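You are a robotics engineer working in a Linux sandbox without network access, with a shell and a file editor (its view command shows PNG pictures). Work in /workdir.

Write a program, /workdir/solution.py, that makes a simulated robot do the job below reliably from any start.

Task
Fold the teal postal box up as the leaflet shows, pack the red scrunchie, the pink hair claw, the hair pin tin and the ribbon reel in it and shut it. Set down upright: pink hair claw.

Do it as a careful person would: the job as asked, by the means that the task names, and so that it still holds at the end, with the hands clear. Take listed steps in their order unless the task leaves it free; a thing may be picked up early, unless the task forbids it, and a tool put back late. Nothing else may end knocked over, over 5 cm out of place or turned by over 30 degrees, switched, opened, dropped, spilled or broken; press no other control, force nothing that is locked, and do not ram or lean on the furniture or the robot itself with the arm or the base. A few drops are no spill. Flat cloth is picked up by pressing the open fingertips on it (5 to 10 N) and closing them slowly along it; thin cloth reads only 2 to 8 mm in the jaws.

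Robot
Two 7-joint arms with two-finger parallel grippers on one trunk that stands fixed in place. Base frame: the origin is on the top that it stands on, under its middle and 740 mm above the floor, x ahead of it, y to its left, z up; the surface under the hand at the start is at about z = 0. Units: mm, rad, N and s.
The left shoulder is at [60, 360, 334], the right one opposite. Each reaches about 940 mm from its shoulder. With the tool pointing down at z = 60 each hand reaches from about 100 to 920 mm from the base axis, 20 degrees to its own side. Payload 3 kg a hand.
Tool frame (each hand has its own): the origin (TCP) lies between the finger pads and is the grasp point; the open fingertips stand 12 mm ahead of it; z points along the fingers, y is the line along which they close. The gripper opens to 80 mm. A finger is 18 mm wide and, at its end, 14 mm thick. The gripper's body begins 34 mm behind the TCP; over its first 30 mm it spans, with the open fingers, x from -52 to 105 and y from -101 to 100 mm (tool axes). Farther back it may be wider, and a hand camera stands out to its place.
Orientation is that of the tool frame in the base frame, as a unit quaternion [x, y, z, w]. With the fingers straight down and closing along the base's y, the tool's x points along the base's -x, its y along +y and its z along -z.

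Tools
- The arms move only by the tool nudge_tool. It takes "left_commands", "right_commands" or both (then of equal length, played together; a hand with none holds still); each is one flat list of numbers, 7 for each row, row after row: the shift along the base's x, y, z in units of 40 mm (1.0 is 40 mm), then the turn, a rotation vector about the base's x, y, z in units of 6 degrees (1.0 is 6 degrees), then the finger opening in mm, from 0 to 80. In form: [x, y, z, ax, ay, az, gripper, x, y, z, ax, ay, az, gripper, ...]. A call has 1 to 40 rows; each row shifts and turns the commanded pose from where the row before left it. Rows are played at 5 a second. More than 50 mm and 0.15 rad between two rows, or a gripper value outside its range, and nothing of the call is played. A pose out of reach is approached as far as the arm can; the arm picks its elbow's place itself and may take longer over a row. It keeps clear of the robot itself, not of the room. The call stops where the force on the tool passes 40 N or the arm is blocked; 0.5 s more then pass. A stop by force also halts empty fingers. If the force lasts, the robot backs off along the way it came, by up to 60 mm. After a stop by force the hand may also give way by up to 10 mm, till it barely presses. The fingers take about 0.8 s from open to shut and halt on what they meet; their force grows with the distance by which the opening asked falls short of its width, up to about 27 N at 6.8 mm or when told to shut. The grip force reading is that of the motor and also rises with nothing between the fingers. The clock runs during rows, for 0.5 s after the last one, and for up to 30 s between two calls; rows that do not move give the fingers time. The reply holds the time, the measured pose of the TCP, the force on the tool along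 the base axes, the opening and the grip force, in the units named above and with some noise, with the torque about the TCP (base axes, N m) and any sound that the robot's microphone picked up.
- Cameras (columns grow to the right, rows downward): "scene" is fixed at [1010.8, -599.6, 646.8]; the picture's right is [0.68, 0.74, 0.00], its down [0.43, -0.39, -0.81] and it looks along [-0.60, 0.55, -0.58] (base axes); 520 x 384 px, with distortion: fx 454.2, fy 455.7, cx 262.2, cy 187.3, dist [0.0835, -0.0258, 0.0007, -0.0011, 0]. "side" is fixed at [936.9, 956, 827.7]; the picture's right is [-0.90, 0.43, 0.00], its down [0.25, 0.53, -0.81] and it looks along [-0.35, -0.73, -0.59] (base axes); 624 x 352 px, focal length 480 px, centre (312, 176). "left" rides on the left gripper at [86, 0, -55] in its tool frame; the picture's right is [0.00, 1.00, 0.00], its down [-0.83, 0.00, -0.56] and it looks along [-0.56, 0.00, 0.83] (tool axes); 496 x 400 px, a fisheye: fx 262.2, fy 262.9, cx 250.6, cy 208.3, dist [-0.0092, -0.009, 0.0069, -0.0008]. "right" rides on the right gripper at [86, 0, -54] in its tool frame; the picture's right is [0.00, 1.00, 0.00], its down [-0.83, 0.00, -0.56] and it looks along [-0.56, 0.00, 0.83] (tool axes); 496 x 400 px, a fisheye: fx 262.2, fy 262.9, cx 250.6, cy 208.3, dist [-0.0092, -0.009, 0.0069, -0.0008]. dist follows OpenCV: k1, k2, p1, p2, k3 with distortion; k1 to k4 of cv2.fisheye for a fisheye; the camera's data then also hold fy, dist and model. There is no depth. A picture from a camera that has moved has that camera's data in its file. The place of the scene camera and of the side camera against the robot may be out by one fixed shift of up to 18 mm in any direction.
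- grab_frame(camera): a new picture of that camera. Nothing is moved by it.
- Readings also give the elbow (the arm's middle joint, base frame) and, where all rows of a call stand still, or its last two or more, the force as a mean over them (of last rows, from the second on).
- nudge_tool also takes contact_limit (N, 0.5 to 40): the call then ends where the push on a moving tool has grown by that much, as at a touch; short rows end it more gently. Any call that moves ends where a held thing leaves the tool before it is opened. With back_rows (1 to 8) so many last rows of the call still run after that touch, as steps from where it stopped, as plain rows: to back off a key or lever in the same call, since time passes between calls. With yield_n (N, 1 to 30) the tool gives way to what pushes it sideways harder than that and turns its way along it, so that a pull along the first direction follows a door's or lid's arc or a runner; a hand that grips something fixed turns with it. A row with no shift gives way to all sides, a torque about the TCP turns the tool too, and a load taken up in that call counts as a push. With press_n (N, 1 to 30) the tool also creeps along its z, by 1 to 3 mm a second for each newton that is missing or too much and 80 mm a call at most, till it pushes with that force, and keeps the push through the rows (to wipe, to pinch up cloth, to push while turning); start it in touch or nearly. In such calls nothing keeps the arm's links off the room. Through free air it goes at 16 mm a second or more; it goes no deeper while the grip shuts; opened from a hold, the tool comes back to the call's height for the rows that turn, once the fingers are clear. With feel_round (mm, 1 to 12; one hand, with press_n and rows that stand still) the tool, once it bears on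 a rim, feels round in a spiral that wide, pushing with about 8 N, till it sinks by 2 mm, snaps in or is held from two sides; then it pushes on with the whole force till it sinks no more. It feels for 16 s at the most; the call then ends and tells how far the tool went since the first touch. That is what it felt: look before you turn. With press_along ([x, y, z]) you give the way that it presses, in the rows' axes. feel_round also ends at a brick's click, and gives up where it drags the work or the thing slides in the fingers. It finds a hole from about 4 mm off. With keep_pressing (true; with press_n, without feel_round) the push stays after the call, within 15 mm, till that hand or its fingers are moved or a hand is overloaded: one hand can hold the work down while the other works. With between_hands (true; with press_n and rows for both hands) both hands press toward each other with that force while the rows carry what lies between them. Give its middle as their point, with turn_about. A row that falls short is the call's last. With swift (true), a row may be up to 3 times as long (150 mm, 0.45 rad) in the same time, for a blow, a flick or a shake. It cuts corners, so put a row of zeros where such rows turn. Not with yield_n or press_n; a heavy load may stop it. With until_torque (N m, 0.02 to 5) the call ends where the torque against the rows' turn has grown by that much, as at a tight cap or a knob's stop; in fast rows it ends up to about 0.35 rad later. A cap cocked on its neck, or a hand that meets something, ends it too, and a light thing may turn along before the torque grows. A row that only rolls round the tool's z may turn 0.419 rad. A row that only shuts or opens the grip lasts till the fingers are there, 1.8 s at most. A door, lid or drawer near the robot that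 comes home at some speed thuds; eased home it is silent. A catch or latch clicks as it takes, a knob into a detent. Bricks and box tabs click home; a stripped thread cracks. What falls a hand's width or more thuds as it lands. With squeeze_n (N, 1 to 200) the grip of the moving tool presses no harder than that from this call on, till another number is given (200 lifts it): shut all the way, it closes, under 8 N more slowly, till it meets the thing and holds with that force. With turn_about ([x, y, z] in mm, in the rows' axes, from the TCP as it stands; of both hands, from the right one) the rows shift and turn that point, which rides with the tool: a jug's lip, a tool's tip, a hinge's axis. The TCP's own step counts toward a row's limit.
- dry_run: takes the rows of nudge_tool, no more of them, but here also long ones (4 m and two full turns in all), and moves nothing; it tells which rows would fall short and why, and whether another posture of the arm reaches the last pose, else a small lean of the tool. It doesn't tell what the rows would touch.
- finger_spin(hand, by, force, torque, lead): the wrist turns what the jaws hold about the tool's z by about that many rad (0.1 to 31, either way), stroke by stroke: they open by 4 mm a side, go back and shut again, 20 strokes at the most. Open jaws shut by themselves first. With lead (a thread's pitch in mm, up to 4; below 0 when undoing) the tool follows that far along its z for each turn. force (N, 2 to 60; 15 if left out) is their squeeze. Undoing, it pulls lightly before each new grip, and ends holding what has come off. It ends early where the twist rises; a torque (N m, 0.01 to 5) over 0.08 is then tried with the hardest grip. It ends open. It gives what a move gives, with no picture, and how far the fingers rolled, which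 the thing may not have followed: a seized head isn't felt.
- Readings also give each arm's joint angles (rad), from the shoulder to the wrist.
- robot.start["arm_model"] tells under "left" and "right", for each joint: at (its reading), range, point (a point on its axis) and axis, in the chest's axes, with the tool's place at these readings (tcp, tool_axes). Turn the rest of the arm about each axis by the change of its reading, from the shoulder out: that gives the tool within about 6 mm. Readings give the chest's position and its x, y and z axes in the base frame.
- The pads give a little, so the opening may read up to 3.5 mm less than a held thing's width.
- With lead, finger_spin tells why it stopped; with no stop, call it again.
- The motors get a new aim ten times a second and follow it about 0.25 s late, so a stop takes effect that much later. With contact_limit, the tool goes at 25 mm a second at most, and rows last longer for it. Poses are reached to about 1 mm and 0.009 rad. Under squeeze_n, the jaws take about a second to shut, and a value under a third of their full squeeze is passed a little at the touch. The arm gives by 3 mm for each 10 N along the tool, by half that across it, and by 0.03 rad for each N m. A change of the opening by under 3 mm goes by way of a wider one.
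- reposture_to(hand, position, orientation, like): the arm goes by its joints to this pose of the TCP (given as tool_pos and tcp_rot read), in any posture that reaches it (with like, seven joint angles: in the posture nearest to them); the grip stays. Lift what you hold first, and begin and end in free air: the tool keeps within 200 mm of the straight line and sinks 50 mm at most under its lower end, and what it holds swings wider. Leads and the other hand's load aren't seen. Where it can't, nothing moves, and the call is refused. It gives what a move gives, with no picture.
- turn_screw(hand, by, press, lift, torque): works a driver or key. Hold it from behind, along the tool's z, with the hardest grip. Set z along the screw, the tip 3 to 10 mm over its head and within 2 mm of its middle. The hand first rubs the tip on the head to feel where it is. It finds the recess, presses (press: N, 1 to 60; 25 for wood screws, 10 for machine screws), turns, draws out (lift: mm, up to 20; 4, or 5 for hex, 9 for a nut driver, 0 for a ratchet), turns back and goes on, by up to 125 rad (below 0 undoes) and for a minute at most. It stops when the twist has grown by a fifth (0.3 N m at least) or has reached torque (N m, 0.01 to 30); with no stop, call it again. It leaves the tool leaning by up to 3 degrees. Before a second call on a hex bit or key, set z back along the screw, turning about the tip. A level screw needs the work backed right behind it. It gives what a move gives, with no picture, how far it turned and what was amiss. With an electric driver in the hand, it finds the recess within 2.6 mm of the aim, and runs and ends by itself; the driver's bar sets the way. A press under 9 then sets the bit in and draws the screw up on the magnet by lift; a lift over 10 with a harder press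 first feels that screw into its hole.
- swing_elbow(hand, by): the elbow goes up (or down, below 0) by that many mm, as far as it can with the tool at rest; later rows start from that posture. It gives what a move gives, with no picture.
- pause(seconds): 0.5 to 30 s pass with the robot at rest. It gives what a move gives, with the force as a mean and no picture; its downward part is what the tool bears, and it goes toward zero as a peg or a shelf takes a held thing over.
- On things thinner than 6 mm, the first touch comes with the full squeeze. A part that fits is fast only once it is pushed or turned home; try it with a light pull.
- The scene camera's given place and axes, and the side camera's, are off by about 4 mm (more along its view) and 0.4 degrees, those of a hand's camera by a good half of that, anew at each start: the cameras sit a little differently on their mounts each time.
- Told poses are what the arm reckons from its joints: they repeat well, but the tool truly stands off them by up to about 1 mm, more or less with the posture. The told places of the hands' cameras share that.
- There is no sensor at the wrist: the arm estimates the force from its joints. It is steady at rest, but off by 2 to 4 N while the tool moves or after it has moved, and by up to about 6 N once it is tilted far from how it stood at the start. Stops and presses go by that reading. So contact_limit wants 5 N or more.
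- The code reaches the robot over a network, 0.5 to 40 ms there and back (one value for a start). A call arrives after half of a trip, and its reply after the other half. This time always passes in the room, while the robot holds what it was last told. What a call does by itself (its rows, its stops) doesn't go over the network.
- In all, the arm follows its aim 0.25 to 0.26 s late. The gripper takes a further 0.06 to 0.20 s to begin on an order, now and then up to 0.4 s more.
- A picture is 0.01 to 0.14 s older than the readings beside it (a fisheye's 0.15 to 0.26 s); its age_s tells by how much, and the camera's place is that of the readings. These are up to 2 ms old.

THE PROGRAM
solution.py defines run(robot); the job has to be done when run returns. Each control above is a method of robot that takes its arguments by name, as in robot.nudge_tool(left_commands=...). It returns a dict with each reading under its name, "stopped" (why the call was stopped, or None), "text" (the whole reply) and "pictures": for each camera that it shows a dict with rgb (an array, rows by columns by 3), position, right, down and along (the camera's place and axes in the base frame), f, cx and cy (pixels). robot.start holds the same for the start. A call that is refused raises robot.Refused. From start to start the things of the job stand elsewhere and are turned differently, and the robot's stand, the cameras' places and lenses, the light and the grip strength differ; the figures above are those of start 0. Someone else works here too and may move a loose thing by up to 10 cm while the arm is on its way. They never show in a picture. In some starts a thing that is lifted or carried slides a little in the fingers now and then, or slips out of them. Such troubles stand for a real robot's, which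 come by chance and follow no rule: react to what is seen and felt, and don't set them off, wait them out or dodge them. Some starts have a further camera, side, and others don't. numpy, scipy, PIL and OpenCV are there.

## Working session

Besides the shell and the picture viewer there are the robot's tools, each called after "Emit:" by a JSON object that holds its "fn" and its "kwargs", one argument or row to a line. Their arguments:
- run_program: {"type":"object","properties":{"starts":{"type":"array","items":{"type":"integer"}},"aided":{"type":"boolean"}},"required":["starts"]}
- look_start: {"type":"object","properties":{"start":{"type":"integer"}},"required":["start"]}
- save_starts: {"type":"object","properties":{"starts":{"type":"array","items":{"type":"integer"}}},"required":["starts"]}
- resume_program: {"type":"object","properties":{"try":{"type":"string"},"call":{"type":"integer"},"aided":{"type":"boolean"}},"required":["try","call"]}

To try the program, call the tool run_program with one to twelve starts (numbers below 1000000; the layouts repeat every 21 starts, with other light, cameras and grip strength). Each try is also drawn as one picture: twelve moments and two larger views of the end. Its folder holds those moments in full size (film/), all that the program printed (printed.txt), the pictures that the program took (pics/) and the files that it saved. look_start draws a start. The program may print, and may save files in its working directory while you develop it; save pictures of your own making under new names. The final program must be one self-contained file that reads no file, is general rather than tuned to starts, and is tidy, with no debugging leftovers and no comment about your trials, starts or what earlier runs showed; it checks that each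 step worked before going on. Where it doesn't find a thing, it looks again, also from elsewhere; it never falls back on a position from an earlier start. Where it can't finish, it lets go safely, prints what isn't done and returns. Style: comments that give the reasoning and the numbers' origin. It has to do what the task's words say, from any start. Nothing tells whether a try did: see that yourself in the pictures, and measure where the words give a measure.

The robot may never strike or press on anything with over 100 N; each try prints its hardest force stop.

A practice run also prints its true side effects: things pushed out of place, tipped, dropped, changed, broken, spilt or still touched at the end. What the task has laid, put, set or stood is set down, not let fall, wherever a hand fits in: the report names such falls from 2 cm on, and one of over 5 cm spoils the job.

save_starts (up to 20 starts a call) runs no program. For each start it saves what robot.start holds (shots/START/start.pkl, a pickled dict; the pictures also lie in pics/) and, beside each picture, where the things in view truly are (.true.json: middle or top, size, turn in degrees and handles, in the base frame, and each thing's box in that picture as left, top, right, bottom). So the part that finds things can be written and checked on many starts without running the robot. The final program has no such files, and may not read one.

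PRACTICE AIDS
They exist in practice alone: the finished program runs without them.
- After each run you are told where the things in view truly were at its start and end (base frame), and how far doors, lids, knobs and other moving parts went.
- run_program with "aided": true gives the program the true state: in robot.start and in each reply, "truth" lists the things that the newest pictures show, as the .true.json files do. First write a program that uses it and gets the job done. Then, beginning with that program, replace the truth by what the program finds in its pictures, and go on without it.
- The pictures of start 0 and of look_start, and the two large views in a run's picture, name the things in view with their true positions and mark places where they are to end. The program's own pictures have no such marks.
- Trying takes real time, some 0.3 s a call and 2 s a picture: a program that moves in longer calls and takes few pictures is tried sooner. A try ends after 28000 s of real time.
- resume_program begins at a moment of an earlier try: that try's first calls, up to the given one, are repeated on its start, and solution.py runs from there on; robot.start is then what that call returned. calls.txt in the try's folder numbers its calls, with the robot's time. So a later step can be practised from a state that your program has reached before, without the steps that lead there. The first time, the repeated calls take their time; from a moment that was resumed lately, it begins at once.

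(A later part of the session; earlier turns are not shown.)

```bash
cd /workdir && cat src/40_bench.py
```

```text
GOOD_FIT = 0.5  # the share of the silhouette that must lie on edges
ATTEMPTS = 3
NEAREST_WORK = 400  # nearer to the robot, the two arms are in each other's way
OVER_LID = 245


def patch(u_from, u_to, v_from, v_to):
    """Points 10 mm apart that cover a rectangle."""
    return np.mgrid[u_from:u_to + 1:10, v_from:v_to + 1:10, 0:1].reshape(3, -1).T


class Bench:
    """Knows where the box and the leaflet are, keeps that up to date, and moves them about the table."""

    def __init__(self, robot):
        self.robot = robot
        self.arms = Arms(robot)
        self.mounts = {hand: np.zeros(6) for hand in HANDS}
        self.box = self.leaflet = self.goods = self.taken = None
        self.angles = {}

    def view(self, hand):
        return View(self.robot.grab_frame(camera=hand)["pictures"][hand], self.mounts[hand])

    def look_round(self, shift=0):
        """Four pictures of the whole table, from well above the leaflet."""
        views = []
        for x, y, z, spin in ((330, 200, 540, 0), (520, 260, 520, -90)):
            self.arms.hover({hand: Pose.for_camera((x + shift, sign * (y + shift), z), sign * spin, 34)
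                             for hand, sign in zip(HANDS, (1, -1))}, height=320)
            views += [self.view(hand) for hand in HANDS]
        return views

    def survey(self):
        """Finds the blank and the leaflet, and maps what else stands on the table."""
        for shift in (0, 70, -40):
            views = self.look_round(shift)
            box, _, shares = fit_box(views, search_box(views, {}, range(0, 360, 4)), {}, list(self.mounts.values()))
            self.leaflet, self.goods = find_leaflet(views), self.goods or find_goods(views)
            found = {"the flat box": max(shares) > GOOD_FIT, "the leaflet": self.leaflet, "the goods": self.goods}
            if all(found.values()):
                break
        else:
            raise Unfinished("not found: " + ", ".join(what for what in found if not found[what]))
        self.box = box
        free = (sum(sample(view.wood.astype(np.float32), view.project(GRID)) for view in views) > 0.5).astype(np.uint8)
        for outline, _ in folded({}):
            cv2.fillPoly(free, [np.round(cells(box.place(outline))).astype(np.int32)], 1)
        # Gaps under 35 mm are glare on the wood's grain or the rim of the blank.
        self.taken = 1.0 - cv2.morphologyEx(free, cv2.MORPH_CLOSE, np.ones((7, 7)))

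    def covered(self, frame, points):
        """How many of these points, given in the frame, are not on free table."""
        return sample(self.taken, cells(frame.place(points))).sum()

    def spin_of(self, hand):
        """The hand's spin in box axes."""
        return (self.arms.aim[hand].spin - bearing(self.box.u)) * self.box.mirror

    def headroom(self):
        """How high the fingertips must pass over the box."""
        return OVER_LID if "back" in self.angles else 85

    def parked(self, hand):
        """A pose at the hand's own end of the blank, out of the other's way and view."""
        pose = self.box.pose((20, -270 if hand == self.box.front_hand else 370, 130), self.spin_of(hand),
                             opening=self.arms.aim[hand].opening)
        return pose if self.box.origin[0] > NEAREST_WORK - 50 else self.aside(hand)

    def aside(self, hand):
        """A pose high on the hand's own side, which leaves the middle of the table to the other."""
        return Pose((430, 4 / 3 * ARM_FEET[hand][1], 400), self.arms.aim[hand].spin, opening=MAX_OPENING)

    def view_box(self, hand, spin, v=40, height=250):
        """A picture from above the box; a lean of 12 degrees brings the edge behind the camera into it."""
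        other = HANDS[hand == "left"]
        eye = self.box.pose((0, v, height), spin, 12 * level(spin)[:2], MAX_OPENING)
        self.arms.hover({hand: eye, other: self.parked(other)}, self.headroom())
        for each in HANDS:
            self.arms.raise_elbow(each)
        return self.view(hand)

    def measure(self, view, names, box):
        """Fits the box from this first guess, with a search for the named creases, and keeps a good fit."""
        angles = dict(self.angles)
        if names:
            box = fit_box([view], box, angles, loose=names)[0]
        for name in names:
            angles[name] = search_angle(view, box, angles, name, range(0, 121, 4))
        box, angles, (share,) = fit_box([view], box, angles)
        if share > GOOD_FIT:
            self.box, self.angles = box, angles
        return share > GOOD_FIT

    def look(self, hand, *names, v=40):
        """Measures the box from above; if it is not where it was, searches for it, also with the other hand."""
        if self.box.origin[0] < NEAREST_WORK - 50 and not self.angles:
            return self.survey()
        for eye, height in ((hand, 250), (HANDS[hand == "left"], 330), (hand, 400)):
            view = self.view_box(eye, self.spin_of(eye), v, height)
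            headings = self.box.heading + np.arange(-40, 41, 4)
            if self.measure(view, names, search_box([view], self.angles, headings, self.box)):
                return
        raise Unfinished("the box was lost from sight")

    def glance(self, hand, *names, within=12):
        """Measures the box from where the hand is, and breaks the step off if it has been moved."""
        before = self.box
        if not self.measure(self.view(hand), names, before) or np.linalg.norm(before.local(self.box.origin)) > within:
            raise Halted("the box is not where it was")

    def calibrate(self):
        """A camera's error turns with the hand while the blank lies still, so three spins of each tell it."""
        box = self.box
        views = [self.view_box(hand, spin) for hand, spins in ((box.lid_hand, (0, -180, -90)),
                                                               (box.front_hand, (0, 90, 180))) for spin in spins]
        self.box, _, shares = fit_box(views, box, {}, list(self.mounts.values()))
        return min(shares) > GOOD_FIT

    def let_go(self):
        """Loosens whatever the fingers pinch and lifts both hands straight up, one that holds the board last."""
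        for hand in sorted(HANDS, key=lambda hand: hand in self.arms.holding):
            loose = self.arms.measured(hand).but(opening=min(max(self.arms.width(hand), 0) + 14, MAX_OPENING))
            try:
                self.arms.move(hand, loose.but(UP * 2), loose.but(UP * 6), loose.above(100), step=15, free=True)
            except (Halted, self.robot.Refused):
                continue

    def insist(self, what, step, *arguments):
        """Runs a step until it reports that it worked; after a stop the hands let go and the box is found anew."""
        for _ in range(ATTEMPTS):
            try:
                if step(*arguments):
                    return
            except Halted as reason:
                print(f"{what}: {reason}")
                self.let_go()
                self.look(self.box.front_hand)
        raise Unfinished(f"{what} did not work")

    def drag(self, goal, spots, z=BOARD):
        """Slides the box by pressing on it; spots gives each hand's point and spin in box axes.

        One corner of the shut fingers, trailing the wrist, takes the board along with about 5 % of slip, where a
        flat fingertip judders.
        """
        arms, box = self.arms, self.box
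        extra = 1.05 if len(spots) == 1 else 1.2  # two hands lose some of the way to the arms' give
        frames = [BoxFrame(box.origin + t * (goal.origin - box.origin),
                           box.heading + t * wrap(goal.heading - box.heading)) for t in np.linspace(0, extra, 5)]
        paths = {}
        for hand, (u, v, spin) in spots.items():
            way = bearing(box.local(goal.place((u, v, 0))) - (u, v, 0))
            start = box.pose((u, v, z), spin, 20 * level(way - wrap(way - spin - 45, 90))[:2], lead=-UP)
            paths[hand] = [start.but(frame.place((u, v, 0)) - box.place((u, v, 0))) for frame in frames]
        arms.hover({hand: path[0] for hand, path in paths.items()}, height=z + 80)
        arms.play({hand: [path[0].tips_at(z + 12), path[0].tips_at(z + 2.5)] for hand, path in paths.items()})
        for hand in paths:
            arms.press(hand, 10, settle=6)
        arms.play({hand: [pose.but(z=arms.aim[hand].tcp[2]) for pose in path] for hand, path in paths.items()},
                  step=12, settle=1, press_n=10, press_along=[0, 0, -1])

    def work_place(self):
        """Where to fold, and where to put the leaflet meanwhile if it stands there (else None).

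        The hands need 240 mm between the leaflet's foot and the middle of the bottom, and free table from 245 mm
        before that middle to 400 mm after it.
        """
        needed = patch(-170, 90, -245, 405)
        heading = self.box.heading + wrap(self.leaflet.heading + 90 - self.box.heading, 180)
        places = [BoxFrame(self.leaflet.place((along, -LEAFLET_HALF[1] - 240, 0)), heading)
                  for along in range(-200, 201, 5)]
        place = min(places, key=lambda p: 10 * self.covered(p, needed) + abs(p.place((0, 85, 0))[1]))
        if place.origin[0] > NEAREST_WORK:
            return place, None
        # The leaflet faces the robot from the wall, whose window sill overhangs the table's last 40 mm.
        side, wall = self.box.mirror, max(x for x in range(500, 830, 5) if self.covered(
            Frame((x, 0), 0), patch(0, 0, -400, 400)) < 40)
        stands = [Frame((wall - 285, -y * side), 90 + 90 * side) for y in range(330, 531, 10)]
        stand = min(stands, key=lambda s: 10 * self.covered(s, patch(-220, 220, -20, 130)) - abs(s.origin[1]))
        return BoxFrame((wall - 300, side * max(50, 480 - abs(stand.origin[1]))), 90 - 90 * side), stand

    def bring_blank(self, goal):
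        """Drags the blank to the work place; from close by the robot, one hand pulls it out by its far side."""
        for _ in range(5):
            box = self.box
            off = np.linalg.norm(box.origin - goal.origin)
            if off < 8 and abs(wrap(box.heading - goal.heading)) < 2:
                return True
            if off > 200:
                self.arms.hover({box.lid_hand: self.aside(box.lid_hand)})
                self.drag(BoxFrame(goal.place((-35, 0, 0)), box.heading), {box.front_hand: (120, 0, 180)})
                self.survey()
            else:
                self.drag(goal, {box.front_hand: (0, -50, 90), box.lid_hand: (-20, 260, -90)})
                self.box = goal
                self.look(box.front_hand)
        return False

    def carry_leaflet(self, goal):
        """Pinches the leaflet by its top edge and carries it just above the table."""
        arms, hand = self.arms, self.box.front_hand
        sign = 1 if hand == "left" else -1

        def grip(frame, up, opening, lift=0):
            # The hand leans with the card, so that the pads lie flat on it.
            slope = frame.way((0, cos(60), sin(60)))
            return Pose(frame.place(LEAFLET_TOP) + up * slope + lift * UP,
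                        wrap(frame.heading + 45 * sign, 180) - 45 * sign, 30 * frame.v, opening)

        for _ in range(ATTEMPTS):
            start = self.leaflet
            other = HANDS[hand == "left"]
            arms.hover({other: self.aside(other), hand: grip(start, 20, 60)}, height=285)
            try:
                arms.move(hand, grip(start, 20, 60), grip(start, -15, 60), grip(start, -15, 0), step=15, settle=2)
                frames = [Frame(start.origin + t * (goal.origin - start.origin),
                                start.heading + t * wrap(goal.heading - start.heading)) for t in np.linspace(0, 1, 30)]
                arms.move(hand, grip(start, -15, 0, 10), step=4, carrying=True)
                arms.move(hand, *[grip(frame, -15, 0, 10) for frame in frames], carrying=True)
                arms.move(hand, grip(goal, -15, 0), step=3, settle=1)
            except Halted as reason:
                print(f"carrying the leaflet: {reason}")
            loose = arms.aim[hand].but(opening=60)
            arms.move(hand, loose, loose.but(-35 * loose.axes[:, 2]), step=15, free=True)
            self.leaflet = find_leaflet(self.look_round()) or find_leaflet(self.look_round(70))
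            if not self.leaflet:
                break
            if np.linalg.norm(self.leaflet.origin - goal.origin) < 20 and abs(wrap(self.leaflet.heading - goal.heading)) < 6:
                return True
        raise Unfinished("the leaflet could not be put in its place")
```

```bash
cd /workdir && cat src/50_fold.py src/80_run.py; cat tmp/body
```

```text
# A crease keeps about 0.6 of the angle at which it was held for ten seconds, so each is bent well past its goal.
DWELL = 10


class Folder(Bench):
    """The leaflet's steps. Numbers are in box axes; spins and leans keep the hands clear of the walls and each other."""

    def holder(self, u, v, spin, tilt=0):
        """Open fingers on the board, tilted toward the camera's side. Two points keep the blank from turning."""
        return self.box.pose((u, v, 0), spin, -tilt * level(spin)[:2], MAX_OPENING)

    def hold(self, hand, pose, force=20, brace=(0, 0, 0)):
        """Holds the board down. The brace takes up the arm's give against the push that is to come."""
        self.arms.move(hand, pose.tips_at(15), pose.tips_at(BOARD + 2.5))
        self.arms.press(hand, 7, settle=3)
        down = self.arms.aim[hand]
        self.arms.press(hand, force, -UP, down, down, down, down.but(self.box.way(brace)), step=2, settle=2)
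        self.arms.holding[hand] = force

    def lift_edge(self, hand, crease, out, length, spin, final=45, push=17):
        """Starts a flat panel up. No finger fits under it, so one pushes on its edge, toward the crease, and rises."""
        arms, box = self.arms, self.box
        out = np.array(out, float)
        start = box.pose(crease + out * (length + 4), spin, lead=-out)

        def ray(angle):
            return box.way(out * cos(angle) + UP * sin(angle))

        # The edge is 3 mm high and poses are good to 1 mm, so the table's height is felt first.
        arms.move(hand, start.tips_at(25), start.tips_at(3), free=True)
        arms.move(hand, start.tips_at(-1.2), step=0.6, settle=1)
        table = arms.measured(hand).height()
        for attempt in range(4):
            heights = (6, 3.5, 2, 1.2, 0.7) if attempt else (2, 2, 1.2, 0.7)
            arms.move(hand, *[start.tips_at(table + z) for z in heights], step=12)
            idle = arms.force(hand)
            arms.press(hand, 9, -ray(0), settle=3)
            arms.press(hand, push, -ray(0), settle=3)
            # Friction alone lifts the first few degrees, and the finger slips least when it rises slowly.
            rise = [arms.aim[hand].but(length * (ray(angle) - ray(0)))
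                    for angle in (2, 4, 6.5, 9, *np.linspace(13, final, 6))]
            arms.press(hand, push, -ray(15), *rise, settle=1)
            held = (arms.force(hand) - idle) @ ray(0) > 3
            arms.move(hand, start.tips_at(30), step=15, free=True)
            # The long panels are stiffer and lag on the finger, so they are lifted twice.
            if held and (attempt or length < 45):
                break
        arms.move(hand, start.tips_at(75), settle=1)

    def arc(self, crease, out, length, angles, spin, lean, bite=10):
        """Poses in which the shut fingers bear on a panel's outer face, bite mm from its edge."""
        out = np.array(out, float)
        shaft = -self.box.pose((0, 0, 0), spin, lean).axes[:, 2] @ self.box.axes
        shaft = unit(out * (shaft @ out) + UP * shaft[2])
        poses = []
        for angle in angles:
            along, normal = out * cos(angle) + UP * sin(angle), out * sin(angle) - UP * cos(angle)
            # At first the panel's edge slides up the finger; past the finger's own slope, its tip is on the face.
            point = crease + along * length + normal * BOARD / 2 - bite * (shaft if shaft @ normal < 0 else along)
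            poses.append(self.box.pose(point, spin, lean, lead=-out - 0.3 * UP))
        return poses

    def raise_side(self, side):
        arms, name = self.arms, ("side", side)
        hand, holder = (self.box.front_hand, self.box.lid_hand)[::side]
        out, v = np.array([side, 0.0, 0.0]), -15 if side == FAR else 10
        hold = self.holder(-75, 10, -50, 15) if side == FAR else self.holder(56, -30, 180, 10)
        if side == NEAR:
            arms.hover({holder: self.box.pose((100, -100, 0), 180)})
            arms.hover({hand: self.box.pose((-130, 100, 0), -180)})
        arms.hover({hand: self.box.pose((130 * side, v, 0), 180 * side), holder: hold})
        self.angles.setdefault(name, 0)
        self.glance(hand, name)
        self.hold(holder, hold, brace=(0 if side == FAR else -4, 0, 0))
        if self.angles[name] < 18:
            self.lift_edge(hand, (SIDE_U * side, v, 0), out, WALL, 180 * side)
            self.angles[name] = 24
            self.glance(hand, name, within=25)
        crease, spin, lean = np.array([SIDE_U * side, -80 * side, BOARD / 2]), 160 * side, (0, -10 * side)
        beside = self.box.pose(crease + out * (WALL + 4.5) + UP * 7, spin, lean, lead=-out - 0.3 * UP)
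        arms.move(hand, beside.but(UP * 45), beside.but(UP * 13), free=True)
        arms.move(hand, beside, *self.arc(crease, out, WALL, np.linspace(20, 140, 17), spin, lean), step=12)
        arms.press(hand, 12, self.box.way(-0.6 * out - 0.8 * UP))
        self.robot.pause(seconds=DWELL)
        back = self.arc(crease, out, WALL, (120, 100, 80, 68), spin, lean)
        arms.move(hand, *back, back[-1].tips_at(70), step=20, free=True)
        self.angles[name] = 88
        self.look(hand, name)
        return self.angles[name] > 76

    def fold_ear(self, hand, side, end):
        """Pinches an ear from above and swings it in round its upright crease. Returns whether it was in the grip."""
        arms, box = self.arms, self.box

        def grip(angle, opening):
            middle = np.array([94 * side, EAR_V * end, 25]) + 47 * np.array([-side * sin(angle), end * cos(angle), 0])
            return box.pose(middle, -end * side * (90 - angle), (side * np.interp(angle, (90, 150), (0, 6)), 0), opening)

        # A back ear that rests short of 85 degrees jams the back wall; the front ones are pushed home by their wall.
        final = 160 if end == BACK else 148
        first = self.angles.get(("ear", side, end)) or 18
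        astride = grip(first, 70).but(box.u * side * (18 if first == 18 else 0))
        arms.hover({hand: astride}, height=68)
        arms.move(hand, astride, astride.but(opening=26), grip(first, 26), grip(first, 0), step=20)
        arms.move(hand, *[grip(angle, 0) for angle in np.linspace(first, final, 20)[1:]], settle=5)
        pinched = 1.5 < arms.width(hand) < 9
        if end == BACK:
            self.robot.pause(seconds=DWELL)
        arms.move(hand, *[grip(angle, 0) for angle in np.linspace(final, 85, 10)[1:]],
                  grip(85, 30), grip(85, 30).tips_at(68), free=True)
        self.angles["ear", side, end] = 85 if pinched else 0
        return pinched

    def fold_ears(self, end):
        arms = self.arms
        hand, holder = (self.box.lid_hand, self.box.front_hand)[::end]
        hold = self.holder(0, -175, 90) if end == BACK else self.holder(0, 190, -90)
        arms.hover({hand: self.box.pose((93, 139 * end, 0), -72 * end), holder: hold.but(-self.box.v * end * 100)})
        arms.hover({holder: hold})
        self.glance(hand)
        self.hold(holder, hold, 16)
        names = [("ear", side, end) for side in (FAR, NEAR)]
        for name in names:
            if self.angles.get(name, 0) < 60:
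                self.fold_ear(hand, *name[1:])
        self.look(hand, *names)
        return all(self.angles[name] > 60 for name in names)

    def jaw(self, v, z, lean, opening):
        """The front hand astride the front wall, over the far tab; (v, z) is the tip of the inner finger's pad."""
        box = self.box
        pose = box.pose((0, 0, 0), 180, (0, -lean), opening)
        inner = pose.tip_corners().mean(0) + box.way([0, cos(lean), sin(lean)]) * opening / 2
        return pose.but(box.place((51, v, z)) - inner)

    def follow(self, path, **options):
        self.arms.move(self.box.front_hand, *[self.jaw(*point) for point in path], **options)

    def roll_front(self):
        """Raises the front wall and rolls the inner wall over the ears, until its tabs click into their slots."""
        arms, hand, holder = self.arms, self.box.front_hand, self.box.lid_hand
        hold = self.holder(-8, 72, 0)
        arms.hover({hand: self.box.pose((51, -220, 0), 180)})
        arms.hover({holder: hold})
        self.glance(hand)
        self.hold(holder, hold, brace=(-2, -2, 0))
        if self.angles.get("front", 0) < 10:
            self.lift_edge(hand, (51, -149, 0), (0, -1, 0), 53.5, 180, final=50, push=15)
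            self.angles.update(front=2, rim=10, inner=10)
            self.glance(hand, "inner", within=25)
            if 2 * self.angles["front"] + self.angles["rim"] + self.angles["inner"] < 14:
                return False
        self.angles.update(front=45, rim=40, inner=50)  # as they spring back if the step is broken off
        # The outer finger gets under the raised edge and sweeps the panels up; the fingers open as it goes.
        self.follow([(-221, 1.5, 0, 0)], free=True)
        self.follow([(-211.5, 3, 0, 0), (-206.5, 14, 0, 0), (-198.5, 32, 0, 0), (-180, 50, 0, 0),
                     (-160, 60, 0, 0), (-135, 66, 0, 20), (-122, 67, 5, 35), (-110, 68, 10, 50), (-88, 67, 20, 60)], step=12)
        self.follow([(-70, 68, 25, 52), (-52, 68, 28, 56), (-55, 65, 27, 54)], step=6)
        self.square_sides()
        self.follow([(-54.5, 58, 22, 50), (-56, 46, 15, 46.5), (-58, 35, 5, 42.5), (-63, 24, 0, 37)], step=5, settle=1)
        loose = arms.aim[holder].but(opening=70)
        arms.move(holder, loose.but(UP * 8), loose.tips_at(66), step=8, free=True)
        hold = self.holder(0, 75, -90).but(opening=70)
        arms.hover({holder: hold}, height=60)
        self.hold(holder, hold, 15)
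        self.follow([(-71, 16, 0, 29), (-79, 14, 0, 21)], step=4, settle=1)
        if not self.seat_tabs():
            raise Halted("the tabs did not click")
        self.angles.update({name: 90 for name in ("front", "rim", "inner", ("side", FAR), ("side", NEAR),
                                                  ("ear", FAR, FRONT), ("ear", NEAR, FRONT))})
        arms.hover({holder: arms.aim[holder].but(self.box.v * 100)}, height=62)
        loose = arms.aim[hand].but(opening=30)
        arms.move(hand, loose, loose.tips_at(70), free=True)
        return True

    def grip_front(self, box):
        """The front hand astride the finished front wall."""
        return box.pose((-30, -93.1, 28), 180, opening=40)

    def tow(self, goal):
        """Draws the box by its front wall to a place, unless it is there."""
        arms, box, hand = self.arms, self.box, self.box.front_hand
        if np.linalg.norm(box.origin - goal.origin) < 12 and abs(wrap(box.heading - goal.heading)) < 4:
            return True
        grip, loose = self.grip_front(box), self.grip_front(goal)
        arms.hover({hand: grip, box.lid_hand: self.parked(box.lid_hand)}, self.headroom())
        arms.move(hand, grip, grip.but(opening=0), settle=1, step=15)
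        arms.move(hand, loose.but(opening=0), loose.but(opening=0), loose, loose.tips_at(75), step=15, free=True)
        self.box = goal
        self.look(box.lid_hand, v=100)
        return False

    def square_sides(self):
        """Presses on the back ears and draws them together, which sets the sides upright for the inner wall."""
        arms, hand = self.arms, self.box.lid_hand
        ears = self.box.pose((0, 92.5, 56), -90, opening=MAX_OPENING)
        arms.hover({hand: ears}, height=66)
        arms.move(hand, ears, ears.tips_at(53), step=10, settle=1)
        arms.press(hand, 12)
        on = arms.aim[hand]
        arms.move(hand, *[on.but(-UP * 1.3 * i, opening=MAX_OPENING - 4 * i) for i in range(1, 5)], settle=1)
        arms.press(hand, 14)

    def seat_tabs(self):
        arms, hand = self.arms, self.box.front_hand
        double_wall = 9.5
        self.follow([(-93.2 + (arms.width(hand) - double_wall) / 2, 12, 0, 0)], settle=3)
        # The tabs drag on the bottom. Nodding the shut hand walks them along until the two walls lie together.
        for _ in range(6):
            v = -93.2 + (arms.width(hand) - double_wall) / 2
            if arms.width(hand) < double_wall + 1:
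                break
            for lean in (7, -2):
                self.follow([(v, 12, lean / 2, 0), (v, 12, lean, 0)])
        self.follow([(v, 12, 0, 0)])
        # With a light grip the fingers slide down until the palm is on the rim, and rock on it until both click.
        arms.move(hand, arms.measured(hand), settle=1, squeeze_n=9)
        arms.press(hand, 20)
        arms.press(hand, 30)
        for _ in range(9):
            self.rock_palm()
            if arms.clicks >= 2:
                break
        # The pinch holds the tabs a little beyond their slots; let go, they sink the last millimetre.
        arms.move(hand, arms.aim[hand].but(UP * 3, opening=16), squeeze_n=200, settle=3)
        arms.press(hand, 30)
        self.rock_palm()
        arms.move(hand, arms.aim[hand].but(UP * 24), step=8, free=True, settle=1)
        return arms.clicks > 0

    def rock_palm(self):
        """Tips the front hand by 4 degrees either way along the rim, about its palm, 34 mm behind the TCP."""
        hand, across = self.box.front_hand, self.box.u
        down = self.arms.aim[hand]
        self.arms.press(hand, 30, -UP, *[Pose(down.tcp - across * 34 * sin(lean), down.spin, down.lean + across[:2] * lean,
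                                              down.opening) for lean in 4 * sin(np.arange(30, 361, 30))], settle=1)

    def fold_over(self, hand, name, crease, out, length, spin, lean):
        """Folds a wing or the flap, whose edge is already raised, flat over the lid, so that it rests past upright."""
        arms = self.arms
        self.angles[name] = 24
        self.glance(hand, name, within=25)
        box, out = self.box, np.array(out, float)

        def ray(angle):
            return box.way(out * cos(angle) + UP * sin(angle))

        start = box.pose(crease + out * (length + 6), spin, lean, lead=-out - 0.3 * UP)
        arms.move(hand, start.tips_at(55), start.tips_at(25), start.tips_at(3), step=15, free=True, settle=1)
        arms.press(hand, 10, -ray(0), settle=6)
        rise = [arms.aim[hand].but(length * (ray(angle) - ray(20))) for angle in np.linspace(20, 70, 8)[1:]]
        arms.press(hand, 10, -ray(10), *rise, settle=1)
        arms.move(hand, *self.arc(crease, out, length, np.linspace(90, 165, 10), spin, lean), step=12, settle=2)
        self.robot.pause(seconds=DWELL)
        back = self.arc(crease, out, length, (144, 124, 103, 82), spin, lean)
        arms.move(hand, *back, back[-1].tips_at(70), step=20, free=True)
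        self.angles[name] = 96

    def fold_wing(self, side):
        arms, box, name = self.arms, self.box, ("wing", side)
        hand, holder = (box.lid_hand, box.front_hand)[::side]
        spin = -180 if side == FAR else 0
        hold = self.holder(-40, 222, 0, 22) if side == FAR else self.holder(58, 250, -180, 22)
        goals = {hand: box.pose((125 * side, 235, 0), spin), holder: hold}
        arms.hover({box.lid_hand: goals[box.lid_hand]})
        arms.hover({box.front_hand: goals[box.front_hand].but(-box.v * 100)}, height=65)
        arms.hover({box.front_hand: goals[box.front_hand]}, height=65)
        self.angles.setdefault(name, 0)
        self.glance(hand, name)
        self.hold(holder, hold, brace=(0 if side == FAR else -3, 0, 0))
        if self.angles[name] < 18:
            self.lift_edge(hand, (WING_U * side, 235 - 7 * side, 0), (side, 0, 0), WING, spin, push=14)
        self.fold_over(hand, name, (WING_U * side, 247 + 41 * side, BOARD / 2), (side, 0, 0), WING, spin,
                       (12 * side, 10 if side == FAR else 0))
        arms.hover({box.front_hand: arms.aim[box.front_hand].but(-box.v * 150)}, height=65)
        self.look(box.lid_hand, name, v=160)
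        return self.angles[name] > 86

    def fold_flap(self):
        arms, box = self.arms, self.box
        hand, holder = box.lid_hand, box.front_hand
        hold = self.holder(10, 200, 90, 10)
        arms.hover({hand: box.pose((-10, 380, 0), -90)})
        arms.hover({holder: hold.but(-box.v * 100)})
        arms.hover({holder: hold})
        self.angles.setdefault("flap", 0)
        self.glance(hand, "flap")
        self.hold(holder, hold)
        if self.angles["flap"] < 18:
            self.lift_edge(hand, (-10, FLAP_V, 0), (0, 1, 0), FLAP, -90, push=13)
        self.fold_over(hand, "flap", (-40, FLAP_V, BOARD / 2), (0, 1, 0), FLAP, -90, (0, 20))
        arms.hover({holder: arms.aim[holder].but(-box.v * 200)}, height=65)
        self.look(hand, "flap", v=200)
        return self.angles["flap"] > 86

    def behind_lid(self, angles):
        """Poses in which the open fingers push on the lid's outside, while it and the back wall turn as one."""
        return [pose.but(opening=60) for pose in
                self.arc((0, BACK_V, BOARD / 2), (0, 1, 0), 228, angles, -90, (0, 30), bite=20)]

    def push_lid_up(self):
        arms, hand = self.arms, self.box.lid_hand
        start = self.behind_lid([20])[0].but(self.box.v * 25)
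        arms.hover({hand: start.but(self.box.v * 20)}, height=OVER_LID)
        arms.move(hand, start, *self.behind_lid(range(20, 111, 5)), step=25)

    def raise_back(self):
        """Lifts the lid by its flap until it stays off the table, then pushes it and the back wall upright."""
        arms, box = self.arms, self.box
        hand, holder = box.lid_hand, box.front_hand

        def on_flap(angle, opening):
            tips = (0, BACK_V, BOARD / 2) + turn((1, 0, 0), angle) @ (20, 229.5 + min(angle / 10, 1), 18)
            pose = box.pose((0, 0, 0), -180, (0, -8 - 0.65 * angle), opening)
            return pose.but(box.place(tips) - pose.tip_corners().mean(0))

        grip = self.grip_front(box)
        arms.hover({holder: grip, hand: self.parked(hand)}, self.headroom())
        arms.move(holder, grip, grip.but(opening=0), settle=1, step=15)
        if self.angles.get("back", 0) < 25:
            arms.hover({hand: on_flap(0, 40)}, height=60)
            arms.move(hand, on_flap(0, 40), on_flap(0, 0), step=15, settle=1)
            self.angles.update(back=20, lid=5)
            arms.move(hand, *[on_flap(angle, 0) for angle in np.linspace(0, 68, 15)[1:]], step=15)
            self.robot.pause(seconds=DWELL)
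            loose = on_flap(23, 50)
            arms.move(hand, *[on_flap(angle, 0) for angle in range(63, 22, -5)], loose,
                      loose.but(-50 * loose.axes[:, 2]), step=25, free=True)
        self.push_lid_up()
        self.robot.pause(seconds=DWELL)
        # The lid is let sink back again: upright it would be in the way of the hand that packs.
        arms.move(hand, *self.behind_lid(range(105, 34, -5)), self.parked(hand), step=25, free=True)
        loose = arms.aim[holder].but(opening=30)
        arms.move(holder, loose, loose.tips_at(80), step=15, free=True)
        self.angles.update(back=40, lid=15)
        self.look(holder, "back")
        return self.angles["back"] > 25

    def on_lid(self, angle):
        """The open fingers on the lid when it points this way (180 is shut), with the back wall upright."""
        along, normal = np.array([0, cos(angle), sin(angle)]), np.array([0, sin(angle), -cos(angle)])
        # Toward the end they slide back, to leave room for the hand that tucks the flap.
        reach, lean = np.interp(angle, (125, 160), (158, 136)), np.interp(angle, (120, 180), (30, 18))
        point = (0, BACK_V, LID_V - BACK_V + BOARD / 2) + reach * along + normal * BOARD / 2
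        return self.box.pose(point, -90, (0, lean), 60, lead=-normal)

    def shut(self):
        arms, box = self.arms, self.box
        hand, other = box.lid_hand, box.front_hand

        def at_front(v, z):
            return box.pose((0, v, z), 90, (0, -35), 60, lead=(0, 1, 0))

        # The front hand first keeps the box from sliding, then tucks the flap in behind the front wall.
        arms.hover({hand: self.parked(hand)}, height=OVER_LID)
        arms.hover({other: at_front(-92, 61)})
        arms.move(other, at_front(-92, 61), step=15)
        arms.move(other, at_front(-92, 54), step=1.5)
        self.push_lid_up()
        arms.move(hand, *[self.on_lid(angle) for angle in (125, 135, 145, 155, 162, 166)], step=12)
        arms.move(other, at_front(-95, 67), at_front(-81, 67), step=3)
        arms.move(hand, self.on_lid(170.5), step=2)
        arms.move(other, at_front(-121, 67), step=10)
        # The lid stays down only once it has been pressed right home, a little past level.
        arms.move(hand, self.on_lid(179), step=3)
        arms.press(hand, 13, settle=10)
        self.robot.pause(seconds=DWELL)
        arms.move(hand, arms.aim[hand].but(UP * 20), step=5, free=True)
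        self.angles.update(back=90, lid=88)
        self.look(hand, "lid", v=0)
        return self.angles["lid"] > 84


def plan(job):
    """The steps in their order, each as (what it does, method, arguments)."""
    job.survey()
    job.choose_packer()
    home, (place, stand) = job.leaflet, job.work_place()
    # With the front wall up the box is 105 mm shorter; drawn up by 80, its lid is in good reach of both hands.
    drawn_up = ("moving the box into reach", job.tow, BoxFrame(place.place((0, -80, 0)), place.heading))
    steps = [
        ("moving the flat box into reach", job.bring_blank, place),
        ("measuring the flat box", job.calibrate),
        ("raising the far side", job.raise_side, FAR),
        ("raising the near side", job.raise_side, NEAR),
        ("folding the front ears", job.fold_ears, FRONT),
        ("folding the back ears", job.fold_ears, BACK),
        ("rolling the front wall", job.roll_front),
        drawn_up,
        ("folding the near wing", job.fold_wing, NEAR),
        drawn_up,
        ("folding the far wing", job.fold_wing, FAR),
        ("folding the flap", job.fold_flap),
        ("raising the back wall", job.raise_back),
        ("packing the goods", job.all_packed),
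        ("shutting the lid", job.shut),
    ]
    if stand:
        steps = [("standing the leaflet aside", job.carry_leaflet, stand), *steps,
                 ("moving the box from the leaflet's place", job.clear_place, home),
                 ("putting the leaflet back", job.carry_leaflet, home)]
    return steps


def run(robot):
    job, steps = Packer(robot), [("finding the things, folding, packing and shutting the box",)]
    try:
        steps = plan(job)
        while steps:
            job.insist(*steps[0])
            steps.pop(0)
        print("The box is folded, packed and shut.")
    except (Unfinished, Halted, robot.Refused) as reason:
        job.let_go()
        print(f"Stopped: {reason}. Not done: {'; '.join(step[0] for step in steps)}.")
    job.robot.strict=False; t0=time.time()
    try:
        for s in plan(job):
            job.insist(*s)
            if job.robot.bad>25: return
    except Unfinished as e: print('FAILED',e)
    snap(job,'scene'); note(job,'end real %d'%(time.time()-t0),True)
```

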